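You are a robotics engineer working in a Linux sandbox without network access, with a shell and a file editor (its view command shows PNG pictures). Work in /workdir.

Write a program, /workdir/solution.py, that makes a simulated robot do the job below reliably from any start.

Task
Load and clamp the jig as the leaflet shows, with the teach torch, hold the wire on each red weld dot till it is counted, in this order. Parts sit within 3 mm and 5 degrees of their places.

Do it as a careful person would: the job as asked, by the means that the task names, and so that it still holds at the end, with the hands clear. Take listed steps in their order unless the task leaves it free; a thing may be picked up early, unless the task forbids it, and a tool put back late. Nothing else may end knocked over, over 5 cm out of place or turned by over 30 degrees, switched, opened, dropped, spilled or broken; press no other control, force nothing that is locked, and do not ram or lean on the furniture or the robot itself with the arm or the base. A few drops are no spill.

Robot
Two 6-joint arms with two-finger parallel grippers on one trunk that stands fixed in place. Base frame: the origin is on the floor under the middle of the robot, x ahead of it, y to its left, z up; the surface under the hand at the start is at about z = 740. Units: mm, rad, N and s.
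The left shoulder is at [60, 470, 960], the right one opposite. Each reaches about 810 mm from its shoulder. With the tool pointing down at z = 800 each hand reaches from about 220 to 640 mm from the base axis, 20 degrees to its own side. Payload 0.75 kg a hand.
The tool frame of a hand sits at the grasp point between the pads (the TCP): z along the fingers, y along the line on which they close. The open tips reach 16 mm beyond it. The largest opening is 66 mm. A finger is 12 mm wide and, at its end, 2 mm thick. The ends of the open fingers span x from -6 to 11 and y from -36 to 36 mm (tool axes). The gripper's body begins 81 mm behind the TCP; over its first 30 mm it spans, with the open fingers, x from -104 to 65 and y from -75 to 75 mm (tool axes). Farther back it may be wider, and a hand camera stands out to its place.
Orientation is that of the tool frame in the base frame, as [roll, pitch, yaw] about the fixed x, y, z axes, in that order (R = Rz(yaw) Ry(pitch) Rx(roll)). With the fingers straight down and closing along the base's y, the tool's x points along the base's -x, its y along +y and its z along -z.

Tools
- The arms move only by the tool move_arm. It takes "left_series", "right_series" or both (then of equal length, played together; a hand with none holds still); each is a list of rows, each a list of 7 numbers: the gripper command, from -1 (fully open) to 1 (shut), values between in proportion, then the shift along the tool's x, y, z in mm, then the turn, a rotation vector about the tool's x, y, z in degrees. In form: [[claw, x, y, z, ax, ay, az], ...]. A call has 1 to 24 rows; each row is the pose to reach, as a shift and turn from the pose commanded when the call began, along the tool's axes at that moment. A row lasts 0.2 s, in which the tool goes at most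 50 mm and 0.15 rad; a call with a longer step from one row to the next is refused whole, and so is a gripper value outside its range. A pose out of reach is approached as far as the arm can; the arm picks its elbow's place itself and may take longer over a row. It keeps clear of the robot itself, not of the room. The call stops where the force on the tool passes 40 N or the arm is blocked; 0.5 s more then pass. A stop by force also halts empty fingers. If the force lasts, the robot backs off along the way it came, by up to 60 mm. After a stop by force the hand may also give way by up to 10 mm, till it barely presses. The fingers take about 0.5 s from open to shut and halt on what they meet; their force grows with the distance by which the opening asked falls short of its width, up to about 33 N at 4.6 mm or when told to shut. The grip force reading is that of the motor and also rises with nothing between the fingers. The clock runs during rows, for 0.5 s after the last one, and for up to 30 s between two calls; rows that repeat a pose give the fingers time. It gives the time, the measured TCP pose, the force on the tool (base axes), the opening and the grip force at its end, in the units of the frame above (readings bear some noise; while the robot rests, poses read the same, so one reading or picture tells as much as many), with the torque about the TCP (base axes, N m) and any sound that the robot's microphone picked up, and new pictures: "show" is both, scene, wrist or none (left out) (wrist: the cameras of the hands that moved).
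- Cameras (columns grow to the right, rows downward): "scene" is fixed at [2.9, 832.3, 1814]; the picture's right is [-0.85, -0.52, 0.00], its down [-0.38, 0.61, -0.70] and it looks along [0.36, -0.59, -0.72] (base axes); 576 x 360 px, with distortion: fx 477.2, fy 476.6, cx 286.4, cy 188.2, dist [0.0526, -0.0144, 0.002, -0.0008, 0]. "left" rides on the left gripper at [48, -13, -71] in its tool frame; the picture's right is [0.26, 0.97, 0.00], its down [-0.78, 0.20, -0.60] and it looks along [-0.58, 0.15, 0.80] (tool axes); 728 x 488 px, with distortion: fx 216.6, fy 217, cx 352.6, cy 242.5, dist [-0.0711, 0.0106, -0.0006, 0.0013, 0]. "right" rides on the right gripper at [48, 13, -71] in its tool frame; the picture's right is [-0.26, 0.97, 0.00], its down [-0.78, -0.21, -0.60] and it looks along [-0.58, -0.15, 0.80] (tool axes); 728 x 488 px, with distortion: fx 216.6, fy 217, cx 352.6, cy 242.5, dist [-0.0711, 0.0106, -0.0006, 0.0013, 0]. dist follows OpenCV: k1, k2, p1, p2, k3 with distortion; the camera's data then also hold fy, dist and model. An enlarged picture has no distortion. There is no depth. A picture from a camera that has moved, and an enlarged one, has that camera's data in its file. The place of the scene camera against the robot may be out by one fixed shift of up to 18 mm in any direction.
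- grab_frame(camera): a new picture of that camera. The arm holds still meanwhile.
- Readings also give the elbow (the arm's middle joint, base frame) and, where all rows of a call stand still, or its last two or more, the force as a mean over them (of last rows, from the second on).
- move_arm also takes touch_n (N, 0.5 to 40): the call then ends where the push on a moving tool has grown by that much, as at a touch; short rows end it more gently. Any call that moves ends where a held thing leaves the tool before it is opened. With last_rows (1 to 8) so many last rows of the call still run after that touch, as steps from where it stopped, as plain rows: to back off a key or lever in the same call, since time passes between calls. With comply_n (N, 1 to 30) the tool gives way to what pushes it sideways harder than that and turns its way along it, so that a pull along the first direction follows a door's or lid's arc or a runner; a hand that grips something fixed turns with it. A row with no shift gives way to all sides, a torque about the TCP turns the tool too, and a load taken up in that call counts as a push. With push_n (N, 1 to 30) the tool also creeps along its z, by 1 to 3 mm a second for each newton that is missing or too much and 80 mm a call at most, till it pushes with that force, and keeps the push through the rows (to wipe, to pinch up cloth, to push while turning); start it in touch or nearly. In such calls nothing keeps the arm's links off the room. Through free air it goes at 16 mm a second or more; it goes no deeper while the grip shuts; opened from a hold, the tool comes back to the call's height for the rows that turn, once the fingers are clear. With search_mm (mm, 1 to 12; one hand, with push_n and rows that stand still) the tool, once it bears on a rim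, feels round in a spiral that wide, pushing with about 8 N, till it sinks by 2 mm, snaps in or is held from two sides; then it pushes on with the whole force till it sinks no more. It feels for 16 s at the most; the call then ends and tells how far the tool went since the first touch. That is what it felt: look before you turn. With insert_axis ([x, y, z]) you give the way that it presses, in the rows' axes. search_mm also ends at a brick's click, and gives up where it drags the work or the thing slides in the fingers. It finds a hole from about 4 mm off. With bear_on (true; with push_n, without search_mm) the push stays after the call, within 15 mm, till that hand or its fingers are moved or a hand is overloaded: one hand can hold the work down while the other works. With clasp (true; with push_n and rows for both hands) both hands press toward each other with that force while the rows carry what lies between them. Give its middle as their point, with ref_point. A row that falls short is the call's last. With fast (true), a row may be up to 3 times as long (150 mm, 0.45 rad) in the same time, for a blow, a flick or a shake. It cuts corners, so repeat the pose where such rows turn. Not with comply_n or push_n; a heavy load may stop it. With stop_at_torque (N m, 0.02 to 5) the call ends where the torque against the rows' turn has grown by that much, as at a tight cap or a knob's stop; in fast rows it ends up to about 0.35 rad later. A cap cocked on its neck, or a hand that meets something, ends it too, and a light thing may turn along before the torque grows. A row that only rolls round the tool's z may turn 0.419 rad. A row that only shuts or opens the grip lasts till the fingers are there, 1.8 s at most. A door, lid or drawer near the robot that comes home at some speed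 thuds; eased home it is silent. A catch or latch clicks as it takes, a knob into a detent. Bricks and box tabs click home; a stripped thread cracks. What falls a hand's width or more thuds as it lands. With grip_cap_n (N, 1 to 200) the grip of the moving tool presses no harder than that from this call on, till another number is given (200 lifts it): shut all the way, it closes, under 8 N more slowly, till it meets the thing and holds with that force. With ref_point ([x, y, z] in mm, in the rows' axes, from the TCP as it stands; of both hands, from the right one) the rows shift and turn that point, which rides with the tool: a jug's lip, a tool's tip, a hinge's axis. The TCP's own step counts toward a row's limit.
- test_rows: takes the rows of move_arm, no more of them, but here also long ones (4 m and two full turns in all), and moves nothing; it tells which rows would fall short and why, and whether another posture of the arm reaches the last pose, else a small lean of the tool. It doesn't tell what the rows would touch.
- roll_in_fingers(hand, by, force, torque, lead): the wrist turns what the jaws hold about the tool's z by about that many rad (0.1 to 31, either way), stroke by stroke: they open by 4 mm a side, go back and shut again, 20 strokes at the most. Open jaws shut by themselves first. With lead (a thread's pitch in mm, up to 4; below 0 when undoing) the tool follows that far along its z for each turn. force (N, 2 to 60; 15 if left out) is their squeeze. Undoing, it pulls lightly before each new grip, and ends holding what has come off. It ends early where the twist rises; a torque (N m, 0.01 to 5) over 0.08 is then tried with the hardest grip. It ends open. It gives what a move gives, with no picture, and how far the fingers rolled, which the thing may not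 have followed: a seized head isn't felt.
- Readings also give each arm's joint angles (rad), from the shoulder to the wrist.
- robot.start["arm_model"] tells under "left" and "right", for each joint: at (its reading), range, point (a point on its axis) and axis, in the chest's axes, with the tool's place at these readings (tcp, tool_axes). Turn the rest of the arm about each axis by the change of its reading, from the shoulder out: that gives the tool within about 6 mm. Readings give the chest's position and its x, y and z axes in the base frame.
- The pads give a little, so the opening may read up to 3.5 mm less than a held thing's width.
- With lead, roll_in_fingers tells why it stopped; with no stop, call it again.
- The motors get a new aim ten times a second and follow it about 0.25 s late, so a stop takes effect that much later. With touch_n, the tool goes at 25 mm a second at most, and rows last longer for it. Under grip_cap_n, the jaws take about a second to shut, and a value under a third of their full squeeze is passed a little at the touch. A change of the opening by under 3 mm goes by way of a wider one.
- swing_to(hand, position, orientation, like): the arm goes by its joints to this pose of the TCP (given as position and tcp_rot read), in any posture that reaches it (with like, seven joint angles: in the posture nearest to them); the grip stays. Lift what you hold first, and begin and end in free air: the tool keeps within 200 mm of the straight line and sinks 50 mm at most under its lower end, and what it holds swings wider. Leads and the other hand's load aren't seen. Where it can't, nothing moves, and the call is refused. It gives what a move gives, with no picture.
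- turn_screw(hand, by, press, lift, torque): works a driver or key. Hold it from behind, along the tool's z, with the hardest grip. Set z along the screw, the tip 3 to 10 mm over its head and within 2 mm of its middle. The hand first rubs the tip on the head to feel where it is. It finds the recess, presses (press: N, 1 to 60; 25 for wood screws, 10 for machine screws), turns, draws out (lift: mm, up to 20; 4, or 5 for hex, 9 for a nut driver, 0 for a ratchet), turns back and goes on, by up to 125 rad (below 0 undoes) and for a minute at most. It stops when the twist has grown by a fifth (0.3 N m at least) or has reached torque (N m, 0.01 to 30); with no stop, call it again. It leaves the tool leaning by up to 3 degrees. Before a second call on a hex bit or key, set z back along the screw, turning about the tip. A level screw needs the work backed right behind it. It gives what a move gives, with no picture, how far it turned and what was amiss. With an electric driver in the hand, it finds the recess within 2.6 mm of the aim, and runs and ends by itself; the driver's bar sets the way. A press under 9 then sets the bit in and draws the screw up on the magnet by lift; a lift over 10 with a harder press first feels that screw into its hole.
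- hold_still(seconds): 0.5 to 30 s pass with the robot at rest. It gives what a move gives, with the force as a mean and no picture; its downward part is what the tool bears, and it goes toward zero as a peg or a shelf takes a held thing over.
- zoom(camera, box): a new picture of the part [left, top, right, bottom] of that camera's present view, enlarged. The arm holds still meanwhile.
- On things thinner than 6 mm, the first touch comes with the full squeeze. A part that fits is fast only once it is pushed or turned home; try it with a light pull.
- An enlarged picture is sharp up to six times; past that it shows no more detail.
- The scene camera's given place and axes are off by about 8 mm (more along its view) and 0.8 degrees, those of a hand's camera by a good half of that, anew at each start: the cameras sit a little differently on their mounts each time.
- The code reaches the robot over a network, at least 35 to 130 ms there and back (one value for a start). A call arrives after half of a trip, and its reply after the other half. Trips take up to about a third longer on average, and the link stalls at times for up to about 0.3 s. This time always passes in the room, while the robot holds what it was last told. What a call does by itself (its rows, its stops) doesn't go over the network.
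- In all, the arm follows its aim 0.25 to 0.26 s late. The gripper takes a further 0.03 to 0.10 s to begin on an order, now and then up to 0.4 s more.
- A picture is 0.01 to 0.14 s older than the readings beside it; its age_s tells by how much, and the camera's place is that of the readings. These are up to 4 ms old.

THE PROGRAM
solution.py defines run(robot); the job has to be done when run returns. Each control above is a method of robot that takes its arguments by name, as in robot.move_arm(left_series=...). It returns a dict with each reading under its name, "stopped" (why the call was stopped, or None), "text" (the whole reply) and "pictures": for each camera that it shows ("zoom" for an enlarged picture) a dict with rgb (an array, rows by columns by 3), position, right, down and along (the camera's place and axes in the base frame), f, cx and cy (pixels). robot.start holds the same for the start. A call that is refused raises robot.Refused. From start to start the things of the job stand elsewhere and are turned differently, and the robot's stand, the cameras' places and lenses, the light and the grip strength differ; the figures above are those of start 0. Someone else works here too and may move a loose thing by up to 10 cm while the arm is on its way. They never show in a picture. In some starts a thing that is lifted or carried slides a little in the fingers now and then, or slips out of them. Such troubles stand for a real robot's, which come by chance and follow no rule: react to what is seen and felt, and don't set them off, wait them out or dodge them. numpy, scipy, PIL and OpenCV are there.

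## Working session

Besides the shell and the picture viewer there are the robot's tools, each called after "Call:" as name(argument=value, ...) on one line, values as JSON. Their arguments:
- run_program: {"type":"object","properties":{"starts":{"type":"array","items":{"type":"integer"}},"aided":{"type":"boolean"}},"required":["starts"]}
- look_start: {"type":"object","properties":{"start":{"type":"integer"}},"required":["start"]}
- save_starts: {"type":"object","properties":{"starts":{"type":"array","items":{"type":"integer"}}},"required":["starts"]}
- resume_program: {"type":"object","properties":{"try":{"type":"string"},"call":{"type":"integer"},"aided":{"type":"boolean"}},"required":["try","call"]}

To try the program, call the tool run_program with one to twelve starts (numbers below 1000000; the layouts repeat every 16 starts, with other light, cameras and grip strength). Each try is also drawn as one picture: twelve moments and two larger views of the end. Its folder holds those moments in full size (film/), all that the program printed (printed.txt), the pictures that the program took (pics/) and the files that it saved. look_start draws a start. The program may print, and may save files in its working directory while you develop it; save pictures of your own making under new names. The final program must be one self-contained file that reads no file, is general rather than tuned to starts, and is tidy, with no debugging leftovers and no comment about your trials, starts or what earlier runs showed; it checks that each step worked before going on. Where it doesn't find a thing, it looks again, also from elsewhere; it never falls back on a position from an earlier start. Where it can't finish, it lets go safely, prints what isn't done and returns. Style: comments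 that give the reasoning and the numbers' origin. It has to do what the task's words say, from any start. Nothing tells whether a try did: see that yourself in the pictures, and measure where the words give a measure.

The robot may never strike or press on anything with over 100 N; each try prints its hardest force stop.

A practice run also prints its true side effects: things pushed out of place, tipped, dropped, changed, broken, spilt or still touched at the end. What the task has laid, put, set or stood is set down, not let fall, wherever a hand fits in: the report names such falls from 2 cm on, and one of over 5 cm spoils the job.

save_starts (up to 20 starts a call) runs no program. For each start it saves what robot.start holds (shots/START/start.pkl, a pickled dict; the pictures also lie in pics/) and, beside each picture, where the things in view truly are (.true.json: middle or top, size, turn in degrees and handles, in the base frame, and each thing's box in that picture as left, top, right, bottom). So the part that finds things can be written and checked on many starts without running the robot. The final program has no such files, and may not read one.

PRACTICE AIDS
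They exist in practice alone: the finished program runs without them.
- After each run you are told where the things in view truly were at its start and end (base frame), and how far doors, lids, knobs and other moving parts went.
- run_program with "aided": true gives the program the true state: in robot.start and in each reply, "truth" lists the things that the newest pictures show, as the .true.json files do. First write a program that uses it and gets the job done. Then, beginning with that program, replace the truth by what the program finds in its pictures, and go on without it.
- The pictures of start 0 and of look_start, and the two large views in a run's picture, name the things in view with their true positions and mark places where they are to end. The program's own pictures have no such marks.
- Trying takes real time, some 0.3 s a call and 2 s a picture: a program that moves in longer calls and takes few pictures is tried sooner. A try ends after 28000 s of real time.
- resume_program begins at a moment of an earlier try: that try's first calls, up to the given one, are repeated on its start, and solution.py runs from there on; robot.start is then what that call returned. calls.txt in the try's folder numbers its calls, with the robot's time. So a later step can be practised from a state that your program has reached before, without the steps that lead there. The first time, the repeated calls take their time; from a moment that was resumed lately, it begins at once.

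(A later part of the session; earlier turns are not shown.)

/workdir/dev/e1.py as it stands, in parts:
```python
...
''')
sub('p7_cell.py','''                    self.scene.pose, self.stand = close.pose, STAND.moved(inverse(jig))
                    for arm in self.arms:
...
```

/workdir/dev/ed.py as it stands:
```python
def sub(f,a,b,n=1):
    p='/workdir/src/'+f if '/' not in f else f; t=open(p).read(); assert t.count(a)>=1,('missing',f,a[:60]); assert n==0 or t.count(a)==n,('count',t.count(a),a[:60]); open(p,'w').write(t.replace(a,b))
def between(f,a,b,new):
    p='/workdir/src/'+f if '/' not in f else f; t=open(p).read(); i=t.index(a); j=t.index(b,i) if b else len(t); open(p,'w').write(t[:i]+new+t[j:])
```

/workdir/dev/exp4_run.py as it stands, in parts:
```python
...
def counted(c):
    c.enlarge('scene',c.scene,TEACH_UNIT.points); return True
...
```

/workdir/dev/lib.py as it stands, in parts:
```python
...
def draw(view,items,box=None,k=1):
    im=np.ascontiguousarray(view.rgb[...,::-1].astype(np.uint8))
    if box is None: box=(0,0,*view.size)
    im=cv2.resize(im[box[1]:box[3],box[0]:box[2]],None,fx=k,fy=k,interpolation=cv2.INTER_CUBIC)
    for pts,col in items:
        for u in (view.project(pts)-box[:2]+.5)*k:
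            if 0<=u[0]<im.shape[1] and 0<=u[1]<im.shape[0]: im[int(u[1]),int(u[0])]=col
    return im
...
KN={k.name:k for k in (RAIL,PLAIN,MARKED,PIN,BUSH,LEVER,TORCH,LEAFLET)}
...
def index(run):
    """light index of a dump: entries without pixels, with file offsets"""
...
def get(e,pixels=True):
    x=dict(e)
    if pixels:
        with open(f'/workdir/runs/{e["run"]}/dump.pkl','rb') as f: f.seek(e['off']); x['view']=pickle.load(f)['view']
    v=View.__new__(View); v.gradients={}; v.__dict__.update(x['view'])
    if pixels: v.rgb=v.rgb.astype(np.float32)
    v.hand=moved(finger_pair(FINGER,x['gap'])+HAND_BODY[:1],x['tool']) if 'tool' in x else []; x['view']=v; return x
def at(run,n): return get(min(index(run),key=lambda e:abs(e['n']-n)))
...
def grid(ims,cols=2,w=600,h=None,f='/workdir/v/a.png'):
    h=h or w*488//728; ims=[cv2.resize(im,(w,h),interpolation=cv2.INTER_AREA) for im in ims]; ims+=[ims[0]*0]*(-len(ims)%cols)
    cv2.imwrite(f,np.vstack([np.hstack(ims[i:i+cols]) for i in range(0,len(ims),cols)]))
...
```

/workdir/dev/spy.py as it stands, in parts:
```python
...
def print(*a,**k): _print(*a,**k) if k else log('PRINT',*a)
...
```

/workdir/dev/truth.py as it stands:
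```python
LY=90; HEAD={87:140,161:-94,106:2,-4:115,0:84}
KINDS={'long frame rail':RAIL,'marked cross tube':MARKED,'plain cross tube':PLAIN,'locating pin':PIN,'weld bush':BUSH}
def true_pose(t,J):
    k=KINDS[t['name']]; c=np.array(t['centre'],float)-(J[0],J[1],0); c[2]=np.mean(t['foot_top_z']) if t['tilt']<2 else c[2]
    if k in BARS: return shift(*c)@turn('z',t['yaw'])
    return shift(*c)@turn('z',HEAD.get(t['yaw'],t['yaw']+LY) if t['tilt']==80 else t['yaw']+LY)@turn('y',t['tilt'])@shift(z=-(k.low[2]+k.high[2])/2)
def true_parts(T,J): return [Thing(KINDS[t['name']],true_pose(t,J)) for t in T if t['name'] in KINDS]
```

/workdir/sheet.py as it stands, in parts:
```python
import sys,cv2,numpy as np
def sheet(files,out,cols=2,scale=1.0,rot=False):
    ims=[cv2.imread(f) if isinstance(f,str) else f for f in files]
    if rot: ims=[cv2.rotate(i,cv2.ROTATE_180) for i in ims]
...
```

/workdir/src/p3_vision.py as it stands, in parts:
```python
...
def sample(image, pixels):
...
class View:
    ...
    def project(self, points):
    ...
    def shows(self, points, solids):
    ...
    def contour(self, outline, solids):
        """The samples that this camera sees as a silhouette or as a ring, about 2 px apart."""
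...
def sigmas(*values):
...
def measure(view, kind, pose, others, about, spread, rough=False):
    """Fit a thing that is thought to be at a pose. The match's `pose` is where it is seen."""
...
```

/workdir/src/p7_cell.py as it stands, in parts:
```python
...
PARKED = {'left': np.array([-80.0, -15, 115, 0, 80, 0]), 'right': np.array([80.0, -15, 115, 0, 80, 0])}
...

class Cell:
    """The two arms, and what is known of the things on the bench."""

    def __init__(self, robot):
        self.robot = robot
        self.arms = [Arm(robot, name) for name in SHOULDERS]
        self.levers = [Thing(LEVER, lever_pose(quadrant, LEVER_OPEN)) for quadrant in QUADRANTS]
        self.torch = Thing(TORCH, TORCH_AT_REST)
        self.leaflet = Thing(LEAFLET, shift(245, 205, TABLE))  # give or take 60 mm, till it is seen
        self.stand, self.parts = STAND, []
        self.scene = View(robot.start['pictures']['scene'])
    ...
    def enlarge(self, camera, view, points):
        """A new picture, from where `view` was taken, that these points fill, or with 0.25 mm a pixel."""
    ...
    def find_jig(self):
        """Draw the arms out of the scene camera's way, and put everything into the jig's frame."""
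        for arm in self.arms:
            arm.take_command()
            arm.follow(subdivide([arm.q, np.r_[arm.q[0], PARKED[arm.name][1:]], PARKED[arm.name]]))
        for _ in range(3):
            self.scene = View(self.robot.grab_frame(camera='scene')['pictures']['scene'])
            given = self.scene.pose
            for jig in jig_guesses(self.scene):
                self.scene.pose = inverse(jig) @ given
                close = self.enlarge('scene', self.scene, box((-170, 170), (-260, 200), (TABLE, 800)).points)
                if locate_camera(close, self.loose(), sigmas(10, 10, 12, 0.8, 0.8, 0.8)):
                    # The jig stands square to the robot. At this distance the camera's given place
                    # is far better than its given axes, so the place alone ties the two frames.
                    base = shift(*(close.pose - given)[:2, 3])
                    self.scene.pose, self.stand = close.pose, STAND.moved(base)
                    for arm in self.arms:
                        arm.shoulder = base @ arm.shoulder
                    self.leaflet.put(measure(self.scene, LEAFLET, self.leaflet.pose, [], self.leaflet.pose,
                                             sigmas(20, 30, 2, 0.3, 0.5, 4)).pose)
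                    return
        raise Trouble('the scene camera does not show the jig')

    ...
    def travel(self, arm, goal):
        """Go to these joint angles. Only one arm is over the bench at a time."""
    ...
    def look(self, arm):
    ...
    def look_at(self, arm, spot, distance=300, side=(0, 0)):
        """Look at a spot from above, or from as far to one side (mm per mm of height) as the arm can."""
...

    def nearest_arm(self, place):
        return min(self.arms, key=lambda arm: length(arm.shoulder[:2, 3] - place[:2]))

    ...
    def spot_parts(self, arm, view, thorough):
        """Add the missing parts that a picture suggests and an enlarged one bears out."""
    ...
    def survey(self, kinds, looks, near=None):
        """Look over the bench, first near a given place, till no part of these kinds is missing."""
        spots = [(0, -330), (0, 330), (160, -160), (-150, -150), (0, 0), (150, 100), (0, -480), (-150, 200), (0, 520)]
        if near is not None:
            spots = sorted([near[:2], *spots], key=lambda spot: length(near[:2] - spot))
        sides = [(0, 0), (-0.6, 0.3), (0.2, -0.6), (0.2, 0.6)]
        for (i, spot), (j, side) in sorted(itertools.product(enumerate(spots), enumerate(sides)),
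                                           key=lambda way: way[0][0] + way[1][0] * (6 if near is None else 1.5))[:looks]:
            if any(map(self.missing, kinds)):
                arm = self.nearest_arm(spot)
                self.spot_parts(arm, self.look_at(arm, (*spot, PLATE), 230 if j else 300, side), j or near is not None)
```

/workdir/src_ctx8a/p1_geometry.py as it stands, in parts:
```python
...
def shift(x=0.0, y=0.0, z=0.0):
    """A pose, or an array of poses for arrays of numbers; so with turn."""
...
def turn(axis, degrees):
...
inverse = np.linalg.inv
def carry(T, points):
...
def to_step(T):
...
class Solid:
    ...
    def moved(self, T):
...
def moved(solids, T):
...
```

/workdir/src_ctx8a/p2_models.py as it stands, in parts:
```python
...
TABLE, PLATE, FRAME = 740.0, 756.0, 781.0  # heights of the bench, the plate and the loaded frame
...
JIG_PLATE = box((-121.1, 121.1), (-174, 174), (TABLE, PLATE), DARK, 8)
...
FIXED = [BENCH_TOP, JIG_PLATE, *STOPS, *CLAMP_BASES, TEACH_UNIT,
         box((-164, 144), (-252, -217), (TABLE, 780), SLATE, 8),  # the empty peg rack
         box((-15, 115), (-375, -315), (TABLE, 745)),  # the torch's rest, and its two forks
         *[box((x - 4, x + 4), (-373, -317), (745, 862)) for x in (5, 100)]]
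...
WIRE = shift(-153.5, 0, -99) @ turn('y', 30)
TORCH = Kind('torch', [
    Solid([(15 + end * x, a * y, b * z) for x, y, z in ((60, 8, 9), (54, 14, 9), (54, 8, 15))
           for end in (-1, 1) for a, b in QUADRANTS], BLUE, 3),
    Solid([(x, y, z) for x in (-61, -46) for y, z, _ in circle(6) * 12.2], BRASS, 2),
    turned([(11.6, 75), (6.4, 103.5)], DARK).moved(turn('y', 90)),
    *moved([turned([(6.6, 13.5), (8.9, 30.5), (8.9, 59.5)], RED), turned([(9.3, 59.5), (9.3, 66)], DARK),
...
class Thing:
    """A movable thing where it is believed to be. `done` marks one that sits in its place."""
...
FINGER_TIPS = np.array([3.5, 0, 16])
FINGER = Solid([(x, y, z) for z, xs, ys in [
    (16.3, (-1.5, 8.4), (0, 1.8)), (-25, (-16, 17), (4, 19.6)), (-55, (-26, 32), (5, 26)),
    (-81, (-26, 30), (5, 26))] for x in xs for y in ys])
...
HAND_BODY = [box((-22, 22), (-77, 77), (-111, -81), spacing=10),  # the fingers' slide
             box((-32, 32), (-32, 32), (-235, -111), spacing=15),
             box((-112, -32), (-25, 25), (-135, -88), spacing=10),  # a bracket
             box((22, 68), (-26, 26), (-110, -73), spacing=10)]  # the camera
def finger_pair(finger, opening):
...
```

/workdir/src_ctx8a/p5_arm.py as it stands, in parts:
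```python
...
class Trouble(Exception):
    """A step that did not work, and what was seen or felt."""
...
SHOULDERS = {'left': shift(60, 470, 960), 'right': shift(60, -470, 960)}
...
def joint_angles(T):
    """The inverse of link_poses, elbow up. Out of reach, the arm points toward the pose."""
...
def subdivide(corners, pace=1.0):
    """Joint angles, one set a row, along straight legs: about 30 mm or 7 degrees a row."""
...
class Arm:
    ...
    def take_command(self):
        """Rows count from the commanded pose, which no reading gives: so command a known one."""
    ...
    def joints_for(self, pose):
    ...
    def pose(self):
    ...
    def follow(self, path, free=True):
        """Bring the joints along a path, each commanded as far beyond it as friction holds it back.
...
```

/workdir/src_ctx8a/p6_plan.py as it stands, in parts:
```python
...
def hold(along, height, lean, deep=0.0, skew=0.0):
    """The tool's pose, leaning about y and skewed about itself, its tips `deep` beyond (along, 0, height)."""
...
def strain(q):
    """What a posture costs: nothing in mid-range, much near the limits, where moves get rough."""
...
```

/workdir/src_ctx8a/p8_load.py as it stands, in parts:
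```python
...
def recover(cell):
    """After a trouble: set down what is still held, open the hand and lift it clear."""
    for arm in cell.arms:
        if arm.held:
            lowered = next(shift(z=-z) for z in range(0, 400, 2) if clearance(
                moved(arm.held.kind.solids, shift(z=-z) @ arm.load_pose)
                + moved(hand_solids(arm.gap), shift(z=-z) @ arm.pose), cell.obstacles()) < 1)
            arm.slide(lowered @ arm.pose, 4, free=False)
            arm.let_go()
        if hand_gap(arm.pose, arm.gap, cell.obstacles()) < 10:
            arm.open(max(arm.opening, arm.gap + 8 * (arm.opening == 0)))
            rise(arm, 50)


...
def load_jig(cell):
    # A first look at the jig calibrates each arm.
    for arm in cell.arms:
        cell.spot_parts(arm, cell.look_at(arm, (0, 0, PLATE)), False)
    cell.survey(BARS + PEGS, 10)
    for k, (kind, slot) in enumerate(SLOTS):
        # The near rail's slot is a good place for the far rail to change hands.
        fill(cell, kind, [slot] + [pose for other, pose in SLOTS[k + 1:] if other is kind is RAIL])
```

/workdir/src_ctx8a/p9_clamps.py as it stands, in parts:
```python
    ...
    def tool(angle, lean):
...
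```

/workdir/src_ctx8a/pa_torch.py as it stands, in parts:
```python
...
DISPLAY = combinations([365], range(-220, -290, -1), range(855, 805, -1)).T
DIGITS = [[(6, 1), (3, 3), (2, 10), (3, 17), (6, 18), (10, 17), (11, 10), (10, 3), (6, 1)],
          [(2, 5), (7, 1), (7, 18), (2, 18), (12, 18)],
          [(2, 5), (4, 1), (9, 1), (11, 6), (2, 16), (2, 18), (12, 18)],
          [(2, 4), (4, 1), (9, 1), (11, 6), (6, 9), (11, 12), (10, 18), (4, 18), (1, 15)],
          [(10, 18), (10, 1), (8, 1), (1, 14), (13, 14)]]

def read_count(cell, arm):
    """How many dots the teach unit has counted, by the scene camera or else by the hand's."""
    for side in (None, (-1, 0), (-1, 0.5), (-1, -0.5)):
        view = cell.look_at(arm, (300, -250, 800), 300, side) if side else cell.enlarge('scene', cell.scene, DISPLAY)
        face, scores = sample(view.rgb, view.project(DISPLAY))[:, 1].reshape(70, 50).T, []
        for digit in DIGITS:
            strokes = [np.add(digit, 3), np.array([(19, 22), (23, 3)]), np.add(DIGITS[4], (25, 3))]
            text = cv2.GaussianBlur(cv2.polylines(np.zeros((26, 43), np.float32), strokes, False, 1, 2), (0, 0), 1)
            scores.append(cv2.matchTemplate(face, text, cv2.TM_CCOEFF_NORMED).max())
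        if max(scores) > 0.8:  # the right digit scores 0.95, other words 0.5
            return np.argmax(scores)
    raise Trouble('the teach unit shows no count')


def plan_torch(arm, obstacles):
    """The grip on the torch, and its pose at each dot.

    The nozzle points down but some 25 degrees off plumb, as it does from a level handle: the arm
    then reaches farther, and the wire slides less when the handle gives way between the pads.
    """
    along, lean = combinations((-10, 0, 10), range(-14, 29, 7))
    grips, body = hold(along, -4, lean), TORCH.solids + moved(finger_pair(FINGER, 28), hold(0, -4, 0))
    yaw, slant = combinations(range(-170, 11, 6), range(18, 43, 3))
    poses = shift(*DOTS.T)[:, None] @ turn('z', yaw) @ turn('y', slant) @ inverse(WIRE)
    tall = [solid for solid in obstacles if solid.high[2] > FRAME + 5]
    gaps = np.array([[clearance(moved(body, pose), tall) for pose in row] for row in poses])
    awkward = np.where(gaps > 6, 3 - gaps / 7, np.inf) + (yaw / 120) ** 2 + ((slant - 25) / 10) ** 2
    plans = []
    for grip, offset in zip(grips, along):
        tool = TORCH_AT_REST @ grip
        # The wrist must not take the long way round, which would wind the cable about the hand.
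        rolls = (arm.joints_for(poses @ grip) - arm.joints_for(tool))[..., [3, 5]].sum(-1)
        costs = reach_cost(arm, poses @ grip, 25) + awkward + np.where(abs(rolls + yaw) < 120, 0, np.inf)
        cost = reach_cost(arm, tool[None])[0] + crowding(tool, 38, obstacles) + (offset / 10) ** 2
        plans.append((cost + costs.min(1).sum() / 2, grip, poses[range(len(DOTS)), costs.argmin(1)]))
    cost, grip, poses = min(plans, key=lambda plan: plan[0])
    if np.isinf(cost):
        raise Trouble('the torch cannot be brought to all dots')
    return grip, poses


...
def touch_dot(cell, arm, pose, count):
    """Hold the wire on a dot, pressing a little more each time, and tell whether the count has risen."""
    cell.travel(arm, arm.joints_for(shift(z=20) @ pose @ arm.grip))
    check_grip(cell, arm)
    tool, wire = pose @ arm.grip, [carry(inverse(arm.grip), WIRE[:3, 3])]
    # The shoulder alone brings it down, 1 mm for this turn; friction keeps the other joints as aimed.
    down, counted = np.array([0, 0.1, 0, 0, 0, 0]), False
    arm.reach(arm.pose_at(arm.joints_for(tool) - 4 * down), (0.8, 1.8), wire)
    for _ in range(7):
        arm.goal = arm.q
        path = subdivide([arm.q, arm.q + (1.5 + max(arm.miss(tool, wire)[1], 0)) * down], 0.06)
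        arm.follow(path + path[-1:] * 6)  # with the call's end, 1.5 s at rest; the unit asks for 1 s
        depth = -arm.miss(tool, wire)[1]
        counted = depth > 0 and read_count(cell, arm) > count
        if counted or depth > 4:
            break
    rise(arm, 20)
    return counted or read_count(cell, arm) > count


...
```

View /workdir/v/a.png

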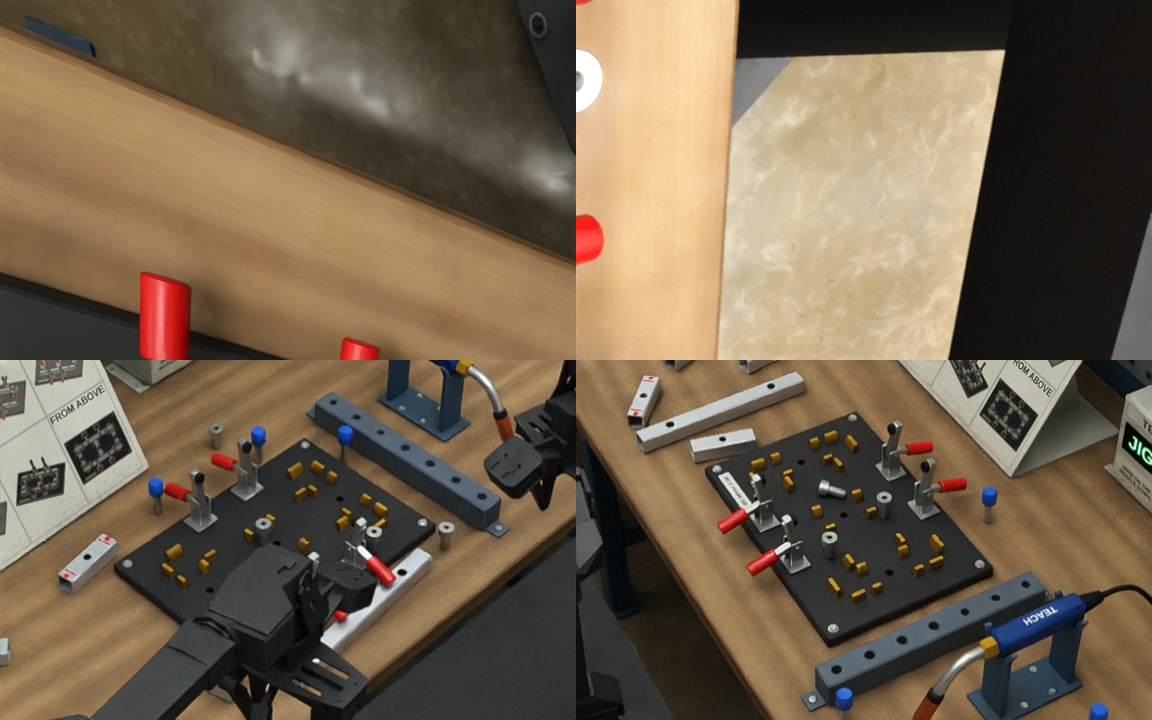

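```bash
cd /workdir/dev; export OMP_NUM_THREADS=1 OPENBLAS_NUM_THREADS=1; cat t5.py; cat > t.py <<'E'
from lib import *
e=[e for e in index('016_start102') if e['tag']=='check_grip' and e['side']=='right'][-2]; d=get(e); v=d['view']; mount=inverse(d['tool'])@v.pose
print(to_step(mount))
for pos in ((-30,-200,1000),(-30,-280,1000),(-30,-150,950)):
  for yaw in range(-120,91,10):
    out=[]
    for lean in (-14,0,14,28):
        grip=hold(0,-4,lean); tool=shift(*pos)@turn('z',yaw)@hold(0,0,0); v.pose=tool@mount; v.hand=moved(finger_pair(FINGER,28)+HAND_BODY[:1],tool)
        out.append(v.shows(DISPLAY[::7]-(2,0,0),moved(TORCH.solids,tool@inverse(grip))).mean())
    v.hand=moved(finger_pair(FINGER,66)+HAND_BODY[:1],tool); out.append(v.shows(DISPLAY[::7]-(2,0,0),[JIG_PLATE]).mean())
    st=[strain(joint_angles(inverse(shift(-x,-y)@SHOULDERS['right'])@tool)) for x,y in ((480,-40),(530,-190),(480,-140),(430,-90),(530,-90),(480,60),(430,110),(480,-240),(430,-190))]
    print(pos,yaw,np.array(out),v.project(DISPLAY.mean(0)).round(),np.array(st).round())
E
python3 t.py
```

```text
from t3 import *
for s in map(int,sys.argv[1:]):
    arms,parts,oth=world(s); parts=[Thing(k,p) for k,p in SLOTS]; arm=arms[1]; t0=time.time()
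    for k in range(4): oth[k].put(lever_pose(QUADRANTS[k],0))
    obs=FIXED+sum([t.solids for t in parts+oth if t is not oth[4]],[])
    g,P=plan_torch(arm,obs); G=g@shift(*FINGER_TIPS)
    print(s,G[0,3].round(),np.degrees(np.arctan2(-G[0,2],-G[2,2])).round(),arm.joints_for(TORCH_AT_REST@g)[1:3].round(),*['%.0f/%.0f%s'%(heading(p[:3,0]),tilt((p@WIRE)[:3,2]),arm.joints_for(p@g)[1:].round()) for p in P],round(time.time()-t0))
[ 53.78  12.17 -72.78 -25.45 -33.32 100.91]
(-30, -200, 1000) -120 [0. 0. 0. 0. 0.] [ 3581. -2840.] [ 0.  0.  0.  0.  0.  1. inf  0.  0.]
(-30, -200, 1000) -110 [0. 0. 0. 0. 0.] [1297. -441.] [0. 0. 0. 0. 0. 1. 1. 0. 0.]
(-30, -200, 1000) -100 [0. 0. 0. 0. 0.] [849. -26.] [0. 0. 0. 0. 0. 1. 0. 0. 0.]
(-30, -200, 1000) -90 [0.56 0.56 0.56 0.56 0.56] [722. 101.] [0. 0. 0. 0. 0. 1. 0. 0. 0.]
(-30, -200, 1000) -80 [1. 1. 1. 1. 1.] [661. 168.] [0. 0. 0. 0. 0. 1. 0. 0. 0.]
(-30, -200, 1000) -70 [1.   1.   1.   1.   0.23] [617. 215.] [0. 0. 0. 0. 0. 1. 1. 0. 0.]
(-30, -200, 1000) -60 [0.21 0.21 0.21 0.21 0.  ] [578. 250.] [0. 0. 0. 0. 0. 1. 1. 0. 0.]
(-30, -200, 1000) -50 [0. 0. 0. 0. 0.] [541. 277.] [0. 0. 0. 0. 0. 1. 1. 0. 0.]
(-30, -200, 1000) -40 [0. 0. 0. 0. 0.] [506. 298.] [0. 0. 0. 0. 0. 1. 1. 0. 0.]
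(-30, -200, 1000) -30 [0.   0.   0.   0.   0.59] [472. 313.] [0. 0. 0. 0. 0. 1. 1. 0. 0.]
(-30, -200, 1000) -20 [0. 0. 0. 0. 1.] [439. 324.] [0. 0. 0. 0. 0. 1. 1. 0. 0.]
(-30, -200, 1000) -10 [0.9  0.62 0.34 0.33 1.  ] [407. 331.] [0. 0. 0. 0. 0. 1. 1. 0. 0.]
(-30, -200, 1000) 0 [1.   0.45 0.   0.   1.  ] [375. 335.] [0. 0. 0. 0. 0. 1. 1. 0. 0.]
(-30, -200, 1000) 10 [1.   1.   0.88 0.63 1.  ] [344. 336.] [0. 0. 0. 0. 0. 1. 1. 0. 0.]
(-30, -200, 1000) 20 [0.11 0.11 0.11 0.11 1.  ] [312. 333.] [0. 0. 0. 0. 0. 1. 1. 0. 0.]
(-30, -200, 1000) 30 [0.   0.   0.   0.   0.48] [281. 327.] [0. 0. 0. 0. 0. 1. 1. 0. 0.]
(-30, -200, 1000) 40 [0. 0. 0. 0. 0.] [249. 318.] [0. 0. 0. 0. 0. 1. 1. 0. 0.]
(-30, -200, 1000) 50 [0. 0. 0. 0. 0.] [216. 304.] [0. 0. 0. 0. 0. 1. 1. 0. 0.]
(-30, -200, 1000) 60 [0.72 0.72 0.72 0.72 0.26] [182. 286.] [0. 0. 0. 0. 0. 1. 1. 0. 0.]
(-30, -200, 1000) 70 [1. 1. 1. 1. 1.] [146. 262.] [0. 0. 0. 0. 0. 1. 1. 0. 0.]
(-30, -200, 1000) 80 [1. 1. 1. 1. 1.] [109. 230.] [0. 0. 0. 0. 0. 1. 1. 0. 0.]
(-30, -200, 1000) 90 [1. 1. 1. 1. 1.] [ 69. 189.] [0. 0. 0. 0. 0. 1. 1. 0. 0.]
(-30, -280, 1000) -120 [0. 0. 0. 0. 0.] [ 23342. -30420.] [0. 0. 0. 0. 0. 0. 1. 0. 0.]
(-30, -280, 1000) -110 [0. 0. 0. 0. 0.] [ 4119. -3523.] [0. 0. 0. 0. 0. 0. 0. 0. 0.]
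(-30, -280, 1000) -100 [0. 0. 0. 0. 0.] [1397. -549.] [0. 0. 0. 0. 0. 0. 0. 0. 0.]
(-30, -280, 1000) -90 [0. 0. 0. 0. 0.] [873. -53.] [0. 0. 0. 0. 0. 0. 0. 0. 0.]
(-30, -280, 1000) -80 [0.45 0.45 0.45 0.45 0.45] [731.  88.] [0. 0. 0. 0. 0. 0. 0. 0. 0.]
(-30, -280, 1000) -70 [1. 1. 1. 1. 1.] [667. 159.] [0. 0. 0. 0. 0. 0. 0. 0. 0.]
(-30, -280, 1000) -60 [1.   1.   1.   1.   0.39] [622. 208.] [0. 0. 0. 0. 0. 0. 0. 0. 0.]
(-30, -280, 1000) -50 [0.38 0.38 0.38 0.38 0.  ] [582. 245.] [0. 0. 0. 0. 0. 0. 0. 0. 0.]
(-30, -280, 1000) -40 [0. 0. 0. 0. 0.] [546. 273.] [0. 0. 0. 0. 0. 0. 0. 0. 0.]
(-30, -280, 1000) -30 [0. 0. 0. 0. 0.] [510. 294.] [0. 0. 0. 0. 0. 0. 0. 0. 0.]
(-30, -280, 1000) -20 [0.   0.   0.   0.   0.43] [476. 310.] [0. 0. 0. 0. 0. 0. 0. 0. 0.]
(-30, -280, 1000) -10 [0. 0. 0. 0. 1.] [443. 322.] [0. 0. 0. 0. 0. 0. 0. 0. 0.]
(-30, -280, 1000) 0 [0.74 0.57 0.34 0.32 1.  ] [411. 330.] [0. 0. 0. 0. 0. 0. 0. 0. 0.]
(-30, -280, 1000) 10 [1.   0.27 0.   0.   1.  ] [380. 334.] [0. 0. 0. 0. 0. 0. 0. 0. 0.]
(-30, -280, 1000) 20 [1.   0.99 0.72 0.47 1.  ] [349. 335.] [0. 0. 0. 0. 0. 0. 0. 0. 0.]
(-30, -280, 1000) 30 [0.27 0.27 0.27 0.27 1.  ] [317. 333.] [0. 0. 0. 0. 0. 0. 0. 0. 0.]
(-30, -280, 1000) 40 [0.   0.   0.   0.   0.65] [286. 328.] [0. 0. 0. 0. 0. 0. 0. 0. 0.]
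(-30, -280, 1000) 50 [0. 0. 0. 0. 0.] [254. 319.] [0. 0. 0. 0. 0. 0. 0. 0. 0.]
(-30, -280, 1000) 60 [0. 0. 0. 0. 0.] [221. 306.] [0. 0. 0. 0. 0. 0. 0. 0. 0.]
(-30, -280, 1000) 70 [0.57 0.57 0.57 0.57 0.12] [188. 288.] [0. 0. 0. 0. 0. 0. 0. 0. 0.]
(-30, -280, 1000) 80 [1. 1. 1. 1. 1.] [153. 265.] [0. 0. 0. 0. 0. 0. 0. 0. 0.]
(-30, -280, 1000) 90 [1. 1. 1. 1. 1.] [116. 235.] [0. 0. 0. 0. 0. 0. 0. 0. 0.]
(-30, -150, 950) -120 [0. 0. 0. 0. 0.] [10397. -6751.] [ 0.  0.  0.  0.  0.  4. inf  0.  0.]
(-30, -150, 950) -110 [0. 0. 0. 0. 0.] [1938. -562.] [0. 0. 0. 0. 0. 2. 3. 0. 0.]
(-30, -150, 950) -100 [0. 0. 0. 0. 0.] [964.  30.] [0. 0. 0. 0. 0. 2. 3. 0. 0.]
(-30, -150, 950) -90 [0.17 0.17 0.17 0.17 0.17] [759. 160.] [0. 0. 0. 0. 0. 2. 3. 0. 0.]
(-30, -150, 950) -80 [0.98 0.98 0.98 0.98 0.19] [678. 221.] [0. 0. 0. 0. 0. 2. 3. 0. 0.]
(-30, -150, 950) -70 [0.23 0.23 0.23 0.23 0.  ] [623. 263.] [0. 0. 0. 0. 0. 2. 3. 0. 0.]
(-30, -150, 950) -60 [0. 0. 0. 0. 0.] [577. 294.] [0. 0. 0. 0. 0. 2. 3. 0. 0.]
(-30, -150, 950) -50 [0. 0. 0. 0. 0.] [535. 317.] [0. 0. 0. 0. 0. 2. 3. 0. 0.]
(-30, -150, 950) -40 [0.   0.   0.   0.   0.22] [496. 334.] [0. 0. 0. 0. 0. 2. 3. 0. 0.]
(-30, -150, 950) -30 [0. 0. 0. 0. 1.] [458. 346.] [0. 0. 0. 0. 0. 3. 3. 0. 0.]
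(-30, -150, 950) -20 [0.63 0.63 0.63 0.43 1.  ] [423. 354.] [0. 0. 0. 0. 0. 3. 4. 0. 0.]
(-30, -150, 950) -10 [1.   1.   0.17 0.   1.  ] [388. 359.] [0. 0. 0. 0. 0. 3. 4. 0. 0.]
(-30, -150, 950) 0 [1.   1.   0.94 0.54 1.  ] [353. 361.] [0. 0. 0. 0. 0. 3. 4. 0. 0.]
(-30, -150, 950) 10 [0.35 0.35 0.35 0.35 1.  ] [319. 359.] [0. 0. 0. 0. 0. 3. 4. 0. 0.]
(-30, -150, 950) 20 [0.   0.   0.   0.   0.69] [284. 354.] [0. 0. 0. 0. 0. 3. 4. 0. 0.]
(-30, -150, 950) 30 [0. 0. 0. 0. 0.] [249. 346.] [0. 0. 0. 0. 0. 3. 4. 0. 0.]
(-30, -150, 950) 40 [0. 0. 0. 0. 0.] [212. 333.] [0. 0. 0. 0. 0. 3. 4. 0. 0.]
(-30, -150, 950) 50 [0.08 0.08 0.08 0.08 0.  ] [174. 316.] [0. 0. 0. 0. 0. 3. 4. 0. 0.]
(-30, -150, 950) 60 [1.   1.   1.   1.   0.68] [133. 293.] [0. 0. 0. 0. 0. 3. 4. 0. 0.]
(-30, -150, 950) 70 [1. 1. 1. 1. 1.] [ 88. 263.] [0. 0. 0. 0. 0. 3. 4. 0. 0.]
(-30, -150, 950) 80 [0.89 0.89 0.89 0.89 0.89] [ 37. 222.] [0. 0. 0. 0. 0. 3. 4. 0. 0.]
(-30, -150, 950) 90 [0.15 0.15 0.15 0.15 0.15] [-39. 162.] [0. 0. 0. 0. 0. 3. 4. 0. 0.]
```

```bash
cd /workdir/dev; export OMP_NUM_THREADS=1 OPENBLAS_NUM_THREADS=1; cat > b_disp.py <<'E'
from lib import *
faces=[]
for run in ('016_start101','016_start102','016_start103','016_start107','016_start109','016_start111'):
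    out=[]
    for e in index(run)[2:]:
        if e['tag']=='zoom' and e['side']=='scene':
            view=get(e)['view']; face=sample(view.rgb, view.project(DISPLAY))[:, 1].reshape(70, 50).T; sc=[]; s2=[]
            for digit in DIGITS:
                strokes = [np.add(digit, 3), np.array([(19, 22), (23, 3)]), np.add(DIGITS[4], (25, 3))]
                text = cv2.GaussianBlur(cv2.polylines(np.zeros((26, 43), np.float32), strokes, False, 1, 2), (0, 0), 1)
                m=cv2.matchTemplate(face, text, cv2.TM_CCOEFF_NORMED); sc.append(m.max())
                s2.append(np.minimum(m,cv2.matchTemplate(face[:,:-25], text[:,:18], cv2.TM_CCOEFF_NORMED)).max())
            out.append('%d:%.2f/%.2f|%.2f/%.2f'%(np.argmax(sc),*sorted(sc)[:-3:-1],*sorted(s2)[:-3:-1])); faces.append(face)
    print(run,*out)
grid([cv2.cvtColor(np.uint8(f),cv2.COLOR_GRAY2BGR) for f in faces],10,120,86)
E
python3 b_disp.py
```

```text
016_start101 0:0.94/0.81|0.94/0.63 1:0.94/0.80|0.94/0.66 1:0.60/0.59|0.22/0.21 1:0.62/0.61|0.29/0.21 1:0.58/0.57|0.23/0.19 1:0.60/0.59|0.18/0.16 1:0.62/0.62|0.25/0.22 1:0.63/0.63|0.26/0.24 1:0.61/0.60|0.27/0.22 1:0.58/0.57|0.26/0.24
016_start102 0:0.93/0.82|0.93/0.66 0:0.93/0.82|0.92/0.66 0:0.93/0.82|0.92/0.66 0:0.93/0.82|0.92/0.66 0:0.93/0.82|0.93/0.66 0:0.93/0.82|0.93/0.66 0:0.93/0.82|0.93/0.66 0:0.93/0.82|0.93/0.66 0:0.93/0.82|0.92/0.66 0:0.93/0.82|0.92/0.66 0:0.93/0.82|0.93/0.66 0:0.93/0.82|0.92/0.66 0:0.93/0.82|0.92/0.66 0:0.93/0.82|0.92/0.66 0:0.93/0.82|0.93/0.66 1:0.94/0.81|0.94/0.67 1:0.94/0.81|0.94/0.67 1:0.94/0.81|0.94/0.67 1:0.94/0.81|0.94/0.67 1:0.94/0.81|0.94/0.67 1:0.94/0.81|0.94/0.67 1:0.94/0.81|0.94/0.67 1:0.94/0.81|0.94/0.67 1:0.94/0.81|0.94/0.67 1:0.94/0.81|0.94/0.67 2:0.93/0.87|0.92/0.76 3:0.94/0.85|0.93/0.72 3:0.94/0.85|0.93/0.72 3:0.94/0.85|0.93/0.72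 3:0.94/0.85|0.93/0.72 3:0.94/0.85|0.93/0.72 3:0.94/0.85|0.93/0.72 3:0.94/0.85|0.93/0.72 3:0.94/0.85|0.93/0.72 4:0.94/0.79|0.94/0.57
016_start103 0:0.92/0.80|0.92/0.63 1:0.93/0.79|0.93/0.64 2:0.92/0.84|0.90/0.74 3:0.92/0.84|0.90/0.71 4:0.92/0.77|0.90/0.56
016_start107 0:0.93/0.81|0.93/0.64 1:0.94/0.80|0.94/0.66 1:0.93/0.80|0.93/0.66 1:0.93/0.80|0.93/0.66 1:0.93/0.80|0.93/0.66 1:0.93/0.80|0.93/0.66 1:0.93/0.80|0.93/0.66 2:0.92/0.85|0.91/0.74 3:0.92/0.84|0.90/0.71 4:0.92/0.77|0.90/0.56
016_start109 0:0.94/0.82|0.94/0.65 1:0.94/0.82|0.94/0.68 2:0.93/0.86|0.92/0.75 3:0.94/0.85|0.93/0.72 4:0.93/0.78|0.91/0.57
016_start111 0:0.92/0.79|0.92/0.64 1:0.92/0.81|0.92/0.69 1:0.92/0.81|0.92/0.69 2:0.91/0.84|0.89/0.75 3:0.91/0.83|0.90/0.72 4:0.93/0.76|0.93/0.55
```

View /workdir/v/a.png

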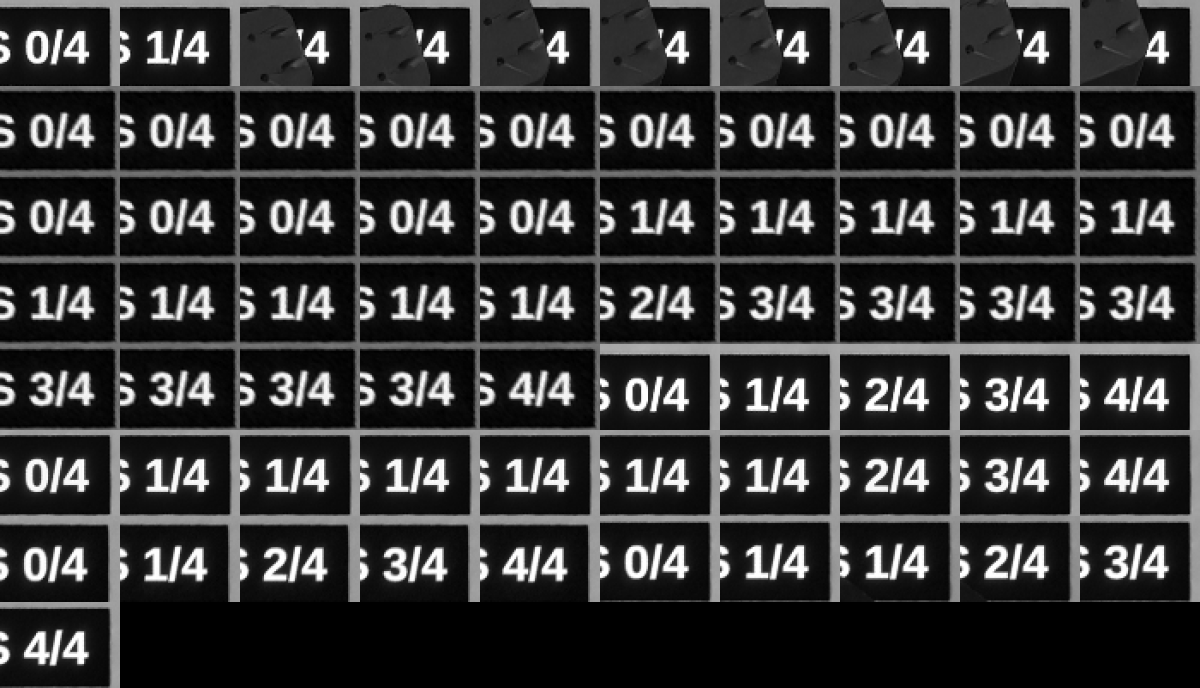

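```bash
cd /workdir/dev; export OMP_NUM_THREADS=1 OPENBLAS_NUM_THREADS=1; cat > e2.py <<'E'
from ed import *
between('pa_torch.py','def read_count','def plan_torch','''def seen_count(cell, camera, view):
    """The count that a camera now sees on the teach unit, or -1 if it sees none."""
    view = cell.enlarge(camera, view, DISPLAY)
    face, scores = sample(view.rgb, view.project(DISPLAY))[:, 1].reshape(70, 50).T, []
    for digit in DIGITS:
        strokes = [np.add(digit, 3), np.array([(19, 22), (23, 3)]), np.add(DIGITS[4], (25, 3))]
        text = cv2.GaussianBlur(cv2.polylines(np.zeros((26, 43), np.float32), strokes, False, 1, 2), (0, 0), 1)
        whole, first = (cv2.matchTemplate(face[:, :end], text[:, :end], cv2.TM_CCOEFF_NORMED) for end in (None, -25))
        scores.append(np.minimum(whole, first).max())
    return np.argmax(scores) if max(scores) > 0.8 else -1  # the right digit scores 0.9, others 0.75 at most


def read_count(cell, arm):
    """How many dots the teach unit has counted. The arm or the leaflet may hide it from the scene camera."""
    count = seen_count(cell, 'scene', cell.scene)
    for y, yaw in ((-200, -78), (-280, -68)):  # from here the hand's camera sees it beside the fingers
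        if count < 0:
            cell.travel(arm, arm.joints_for(shift(-30, y, 1000) @ turn('z', yaw) @ hold(0, 0, 0)))
            count = max(seen_count(cell, 'scene', cell.scene), seen_count(cell, arm.name, cell.look(arm)))
    if count < 0:
        raise Trouble('the teach unit shows no count')
    return count


''')
sub('pa_torch.py',"counted = depth > 0 and read_count(cell, arm) > count","counted = depth > 0 and seen_count(cell, 'scene', cell.scene) > count")
sub('p7_cell.py','''            arm.take_command()
            arm.follow(subdivide([arm.q, np.r_[arm.q[0], PARKED[arm.name][1:]], PARKED[arm.name]]))
        for _ in range(3):
''','''            arm.take_command()
        for inward in (1, 0, 0.5):
            for arm in self.arms:
                waist, *folded = PARKED[arm.name]
                arm.follow(subdivide([arm.q, np.r_[arm.q[0], folded], np.r_[inward * waist, folded]]))
''')
sub('p7_cell.py','''    def nearest_arm(self, place):''','''    def first_look(self, arm):
        """Look at the jig from one side after another, till a picture has calibrated the arm."""
        for side in SIDES:
            view = self.look_at(arm, (0, 0, PLATE), 300, side)
            if arm.errors.any():
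                return view
        raise Trouble('the %s hand camera does not show the jig' % arm.name)

    def nearest_arm(self, place):''')
sub('p7_cell.py','''        sides = [(0, 0), (-0.6, 0.3), (0.2, -0.6), (0.2, 0.6)]
''','')
sub('p7_cell.py','enumerate(sides)','enumerate(SIDES)')
sub('p7_cell.py','''

class Cell:''','''SIDES = [(0, 0), (-0.6, 0.3), (0.2, -0.6), (0.2, 0.6)]  # to look from, in mm aside per mm of height


class Cell:''')
sub('p7_cell.py',"roll\nSIDES","roll\nSIDES") if False else None
sub('p8_load.py','''    # A first look at the jig calibrates each arm.
    for arm in cell.arms:
        cell.spot_parts(arm, cell.look_at(arm, (0, 0, PLATE)), False)''','''    for arm in cell.arms:
        cell.spot_parts(arm, cell.first_look(arm), False)''')
E
python3 e2.py; sed -n 1,12p ../src/p7_cell.py; ./lg 016_start102 | grep -n -A70 'TORCH \[' | cut -c1-150 | head -90
```

```text
# ------------------------------------------------------------------ the robot at the bench

PARKED = {'left': np.array([-80.0, -15, 115, 0, 80, 0]), 'right': np.array([80.0, -15, 115, 0, 80, 0])}
STAND = box((-250, 165), (-700, 700), (780, 826), spacing=200)  # under the arms, in the robot's frame
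FOREARM = box((-30, 30), (-35, 35), (-200, 100), spacing=25)  # in the frame of the forearm's roll
SIDES = [(0, 0), (-0.6, 0.3), (0.2, -0.6), (0.2, 0.6)]  # to look from, in mm aside per mm of height


class Cell:
    """The two arms, and what is known of the things on the bench."""
134:727 TORCH [5.4 0 11.4 0 -173 0] [(-74.0, 24.0), (-86.0, 24.0), (-116.0, 30.0), (-104.0, 24.0)]
135-728 count 0
136-731 TORCH seen c(0.85 0.6) 0.78 [-.6 1 .1 .8 .1 -.1] [(array([ 15., -345., 816.]), -180.0, 0)]
137-740 grip c(0.86 0.3) 0.74/1 mv 0.8 [39.8 -345.3 891.7] 
138-743 grip c(0.91 0.3) 0.74/1 mv 6.1 [-2.5 -255.3 909] 
139-746 count 0 [-.3 .3 -.3]
140-748 count 0 [-.2 .2 -.6]
141-750 count 0 [-.2 -.2 -1.1]
142-752 count 0 [-.2 .1 -1.9]
143-754 count 0 [-.4 -.1 -2.4]
144-756 count 0 [-1.4 -.1 -7.5]
145-758 count 0 [-2.3 -.4 12.5]
146-761 grip c(0.89 0.1) 0.73/1 mv 3.7 [-1.7 -253.3 915.6] 
147-764 count 0 [0 .1 -1.2]
148-766 count 0 [-.1 .3 -1.6]
149-768 count 0 [-.2 .2 -1.5]
150-770 count 0 [-.5 .1 -2]
151-772 count 0 [-.3 0 -2.7]
152-774 count 0 [-.4 0 -4.2]
153-776 count 0 [.4 .1 15.8]
154-779 grip c(0.88 0.2) 0.71/1 mv 2.5 [-.9 -253.5 911.9] 
155-788 reach 9 [1.3 -.5] [17 30 75 -7 76 91]
156-790 count 1 [2.1 .5 -.3]
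157-794 grip c(0.89 0.1) 0.65/109 mv 1.6 [50.9 -259.6 913.3] 
158-799 count 1 [-.5 .3 -.7]
159-801 count 1 [.2 .4 -1.3]
160-803 count 1 [-1.5 .7 -3]
161-805 count 1 [-1.7 .6 -3.2]
162-807 count 1 [-1.1 .1 -3.9]
163-809 count 1 [-.7 -.6 -5.2]
164-811 count 1 [-2.3 -1.3 11.8]
165-814 grip c(0.87 0.2) 0.68/109 mv 2.8 [49.3 -258.3 911.6] 
166-818 count 1 [-.3 -.2 -4.4]
167-820 count 1 [-.2 -.8 18.7]
168-823 grip c(0.89 0.0) 0.67/109 mv 0.9 [52.3 -258.9 911.7] 
169-827 count 2 [1 .5 -4]
170-831 grip c(0.80 0.2) 0.74/1 mv 1.8 [-26.8 -21.7 899.2] 
171-837 count 3 [1.5 -.5 -3]
172-841 grip c(0.72 0.2) 0.78/1 mv 0.7 [-75 -20.3 915.4] 
173-849 count 3 [0 .6 -.8]
174-851 count 3 [-1.4 -.4 -3.6]
175-853 count 3 [-1.5 -.2 -3.9]
176-855 count 3 [-1.6 .2 -4.9]
177-857 count 3 [-2.6 -2 11.7]
178-860 grip c(0.71 0.2) 0.75/1 mv 0.9 [-74.8 -20.9 911.7] 
179-865 count 3 [.6 -.4 -1.4]
180-867 count 3 [.6 -.6 -2]
181-869 count 4 [.9 -.4 -2.4]
182-875 grip c(0.84 0.4) 0.75/1 mv 4.8 [38.4 -342.6 888.7] 
183-880 TORCH seen c(0.83 0.3) 0.75 [1.9 .4 5.4 -1.6 -5.8 .9] [(array([ 22., -346., 819.]), -179.0, 7)]
184-881 PRINT The jig is loaded and clamped, and all four dots are counted.
185-881 END 1792.0 [43 22 10 5 4 2 0 0 1] 177
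186-
```

```bash
cd /workdir/dev; export OMP_NUM_THREADS=1 OPENBLAS_NUM_THREADS=1; cat > t.py <<'E'
from lib import *
ims=[]
for run,n in (('016_start102',761),('016_start102',814),('016_start103',None),('016_start107',None)):
    I=index(run)
    if n is None: n=[e['n'] for e in I if e['tag']=='check_grip'][-4]+1
    d=at(run,n); v=d['view']; P=[p for k,p in d['things'] if k=='torch'][0]
    so=FIXED+sum([Thing(KN[k],p).solids for k,p in d['things'] if k!='torch'],[])
    f=measure(v,TORCH,P,so,d['tool']@shift(*FINGER_TIPS),sigmas(2.5,.5,3,2,2.5,1)); print(run,n,d['tag'],f.share,f.step,v.focal)
    ims.append(draw(v,[(carry(f.pose,f.contour[:,0]),(0,255,255)),(carry(f.pose@WIRE,np.outer(np.arange(0,14,.3),(0,0,1))),(0,255,0))]))
grid(ims,2,728)
E
python3 t.py
```

```text
016_start102 761 zoom 0.7290854120828741 [ 0.13 -0.1   0.43 -0.29  1.64 -0.16] [211.9 211.9]
016_start102 814 zoom 0.6034084888040969 [ 1.65  0.05 -0.12 -0.13  0.42 -0.2 ] [211.9 211.9]
016_start103 618 zoom 0.7957421823784376 [ 0.14 -0.01  0.09 -0.1  -0.09 -0.03] [211.9 211.9]
016_start107 628 zoom 0.6202643627614071 [-0.07 -0.24  0.41  0.72  0.38 -0.22] [211.9 211.9]
```

View /workdir/v/a.png

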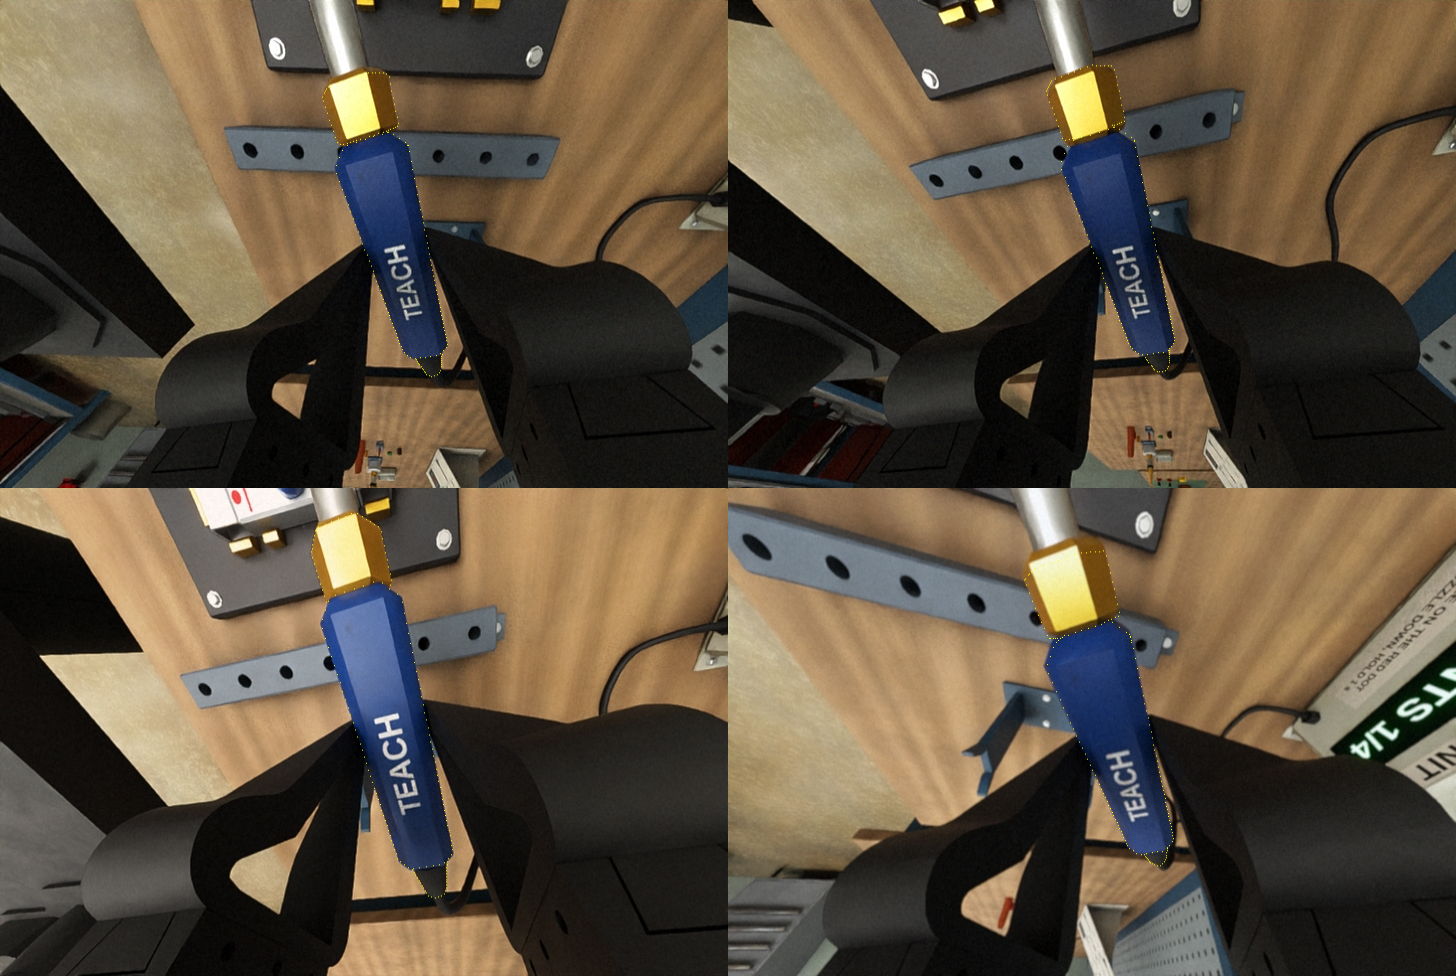

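```bash
cd /workdir/dev; export OMP_NUM_THREADS=1 OPENBLAS_NUM_THREADS=1; cat > t.py <<'E'
from lib import *
ims=[]
for run,k in (('016_start102',-10),('016_start102',-6),('016_start103',-4),('016_start107',-4),('016_start109',-3),('016_start111',-3)):
    I=index(run)
    e=[e for e in I if e['tag']=='check_grip'][k]
    d=get(e); v=d['view']; P=[p for k,p in d['things'] if k=='torch'][0]
    so=FIXED+sum([Thing(KN[k],p).solids for k,p in d['things'] if k!='torch'],[])
    f=measure(v,TORCH,P,so,d['tool']@shift(*FINGER_TIPS),sigmas(2.5,.5,3,2,2.5,1)); print(run,d['n'],d['tag'],f.share,f.step,to_step(inverse(P)@d['tool']@shift(*FINGER_TIPS)),v.project(carry(f.pose,WIRE[:3,3])))
    ims.append(draw(v,[(carry(f.pose,f.contour[:,0]),(0,255,255)),(carry(f.pose@WIRE,np.outer(np.arange(0,14,.3),(0,0,1))),(0,255,0))],(200,0,480,200),2))
grid(ims,3,450,322)
E
python3 t.py
```

```text
016_start102 742 check_grip 0.7306642566914004 [-0.62  0.05  4.62 -0.01  0.6   0.08] [  -0.36   -0.27   -3.39    0.29 -173.01    0.97] [298.36 -77.19]
016_start102 813 check_grip 0.6306116141720188 [ 1.39 -0.01 -0.16  0.25  0.44 -0.09] [  -0.25   -0.02    2.35    0.03 -176.      2.24] [ 290.4  -106.91]
016_start103 617 check_grip 0.7798212880439632 [-0.27  0.08 -0.56 -0.44  0.35  0.05] [   0.23    0.02   -3.4     0.13 -165.06   -0.99] [302.24 -46.97]
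016_start107 627 check_grip 0.6685764305073129 [ 1.41  0.03 -0.46 -0.03  0.29 -0.3 ] [ -3.22  -0.01  -3.71  -0.06 179.79   0.38] [ 253.91 -204.72]
016_start109 754 check_grip 0.7379132870354403 [-0.15  0.05 -0.63  0.27 -0.22  0.07] [  -1.08    0.19   -5.41   -0.23 -164.97   -0.66] [298.03 -35.61]
016_start111 608 check_grip 0.7025378001499516 [-1.66  1.3  -2.45 -2.34 -1.65 -1.12] [   0.49    0.22   -3.34   -0.31 -179.16   -1.92] [ 255.1  -190.15]
```

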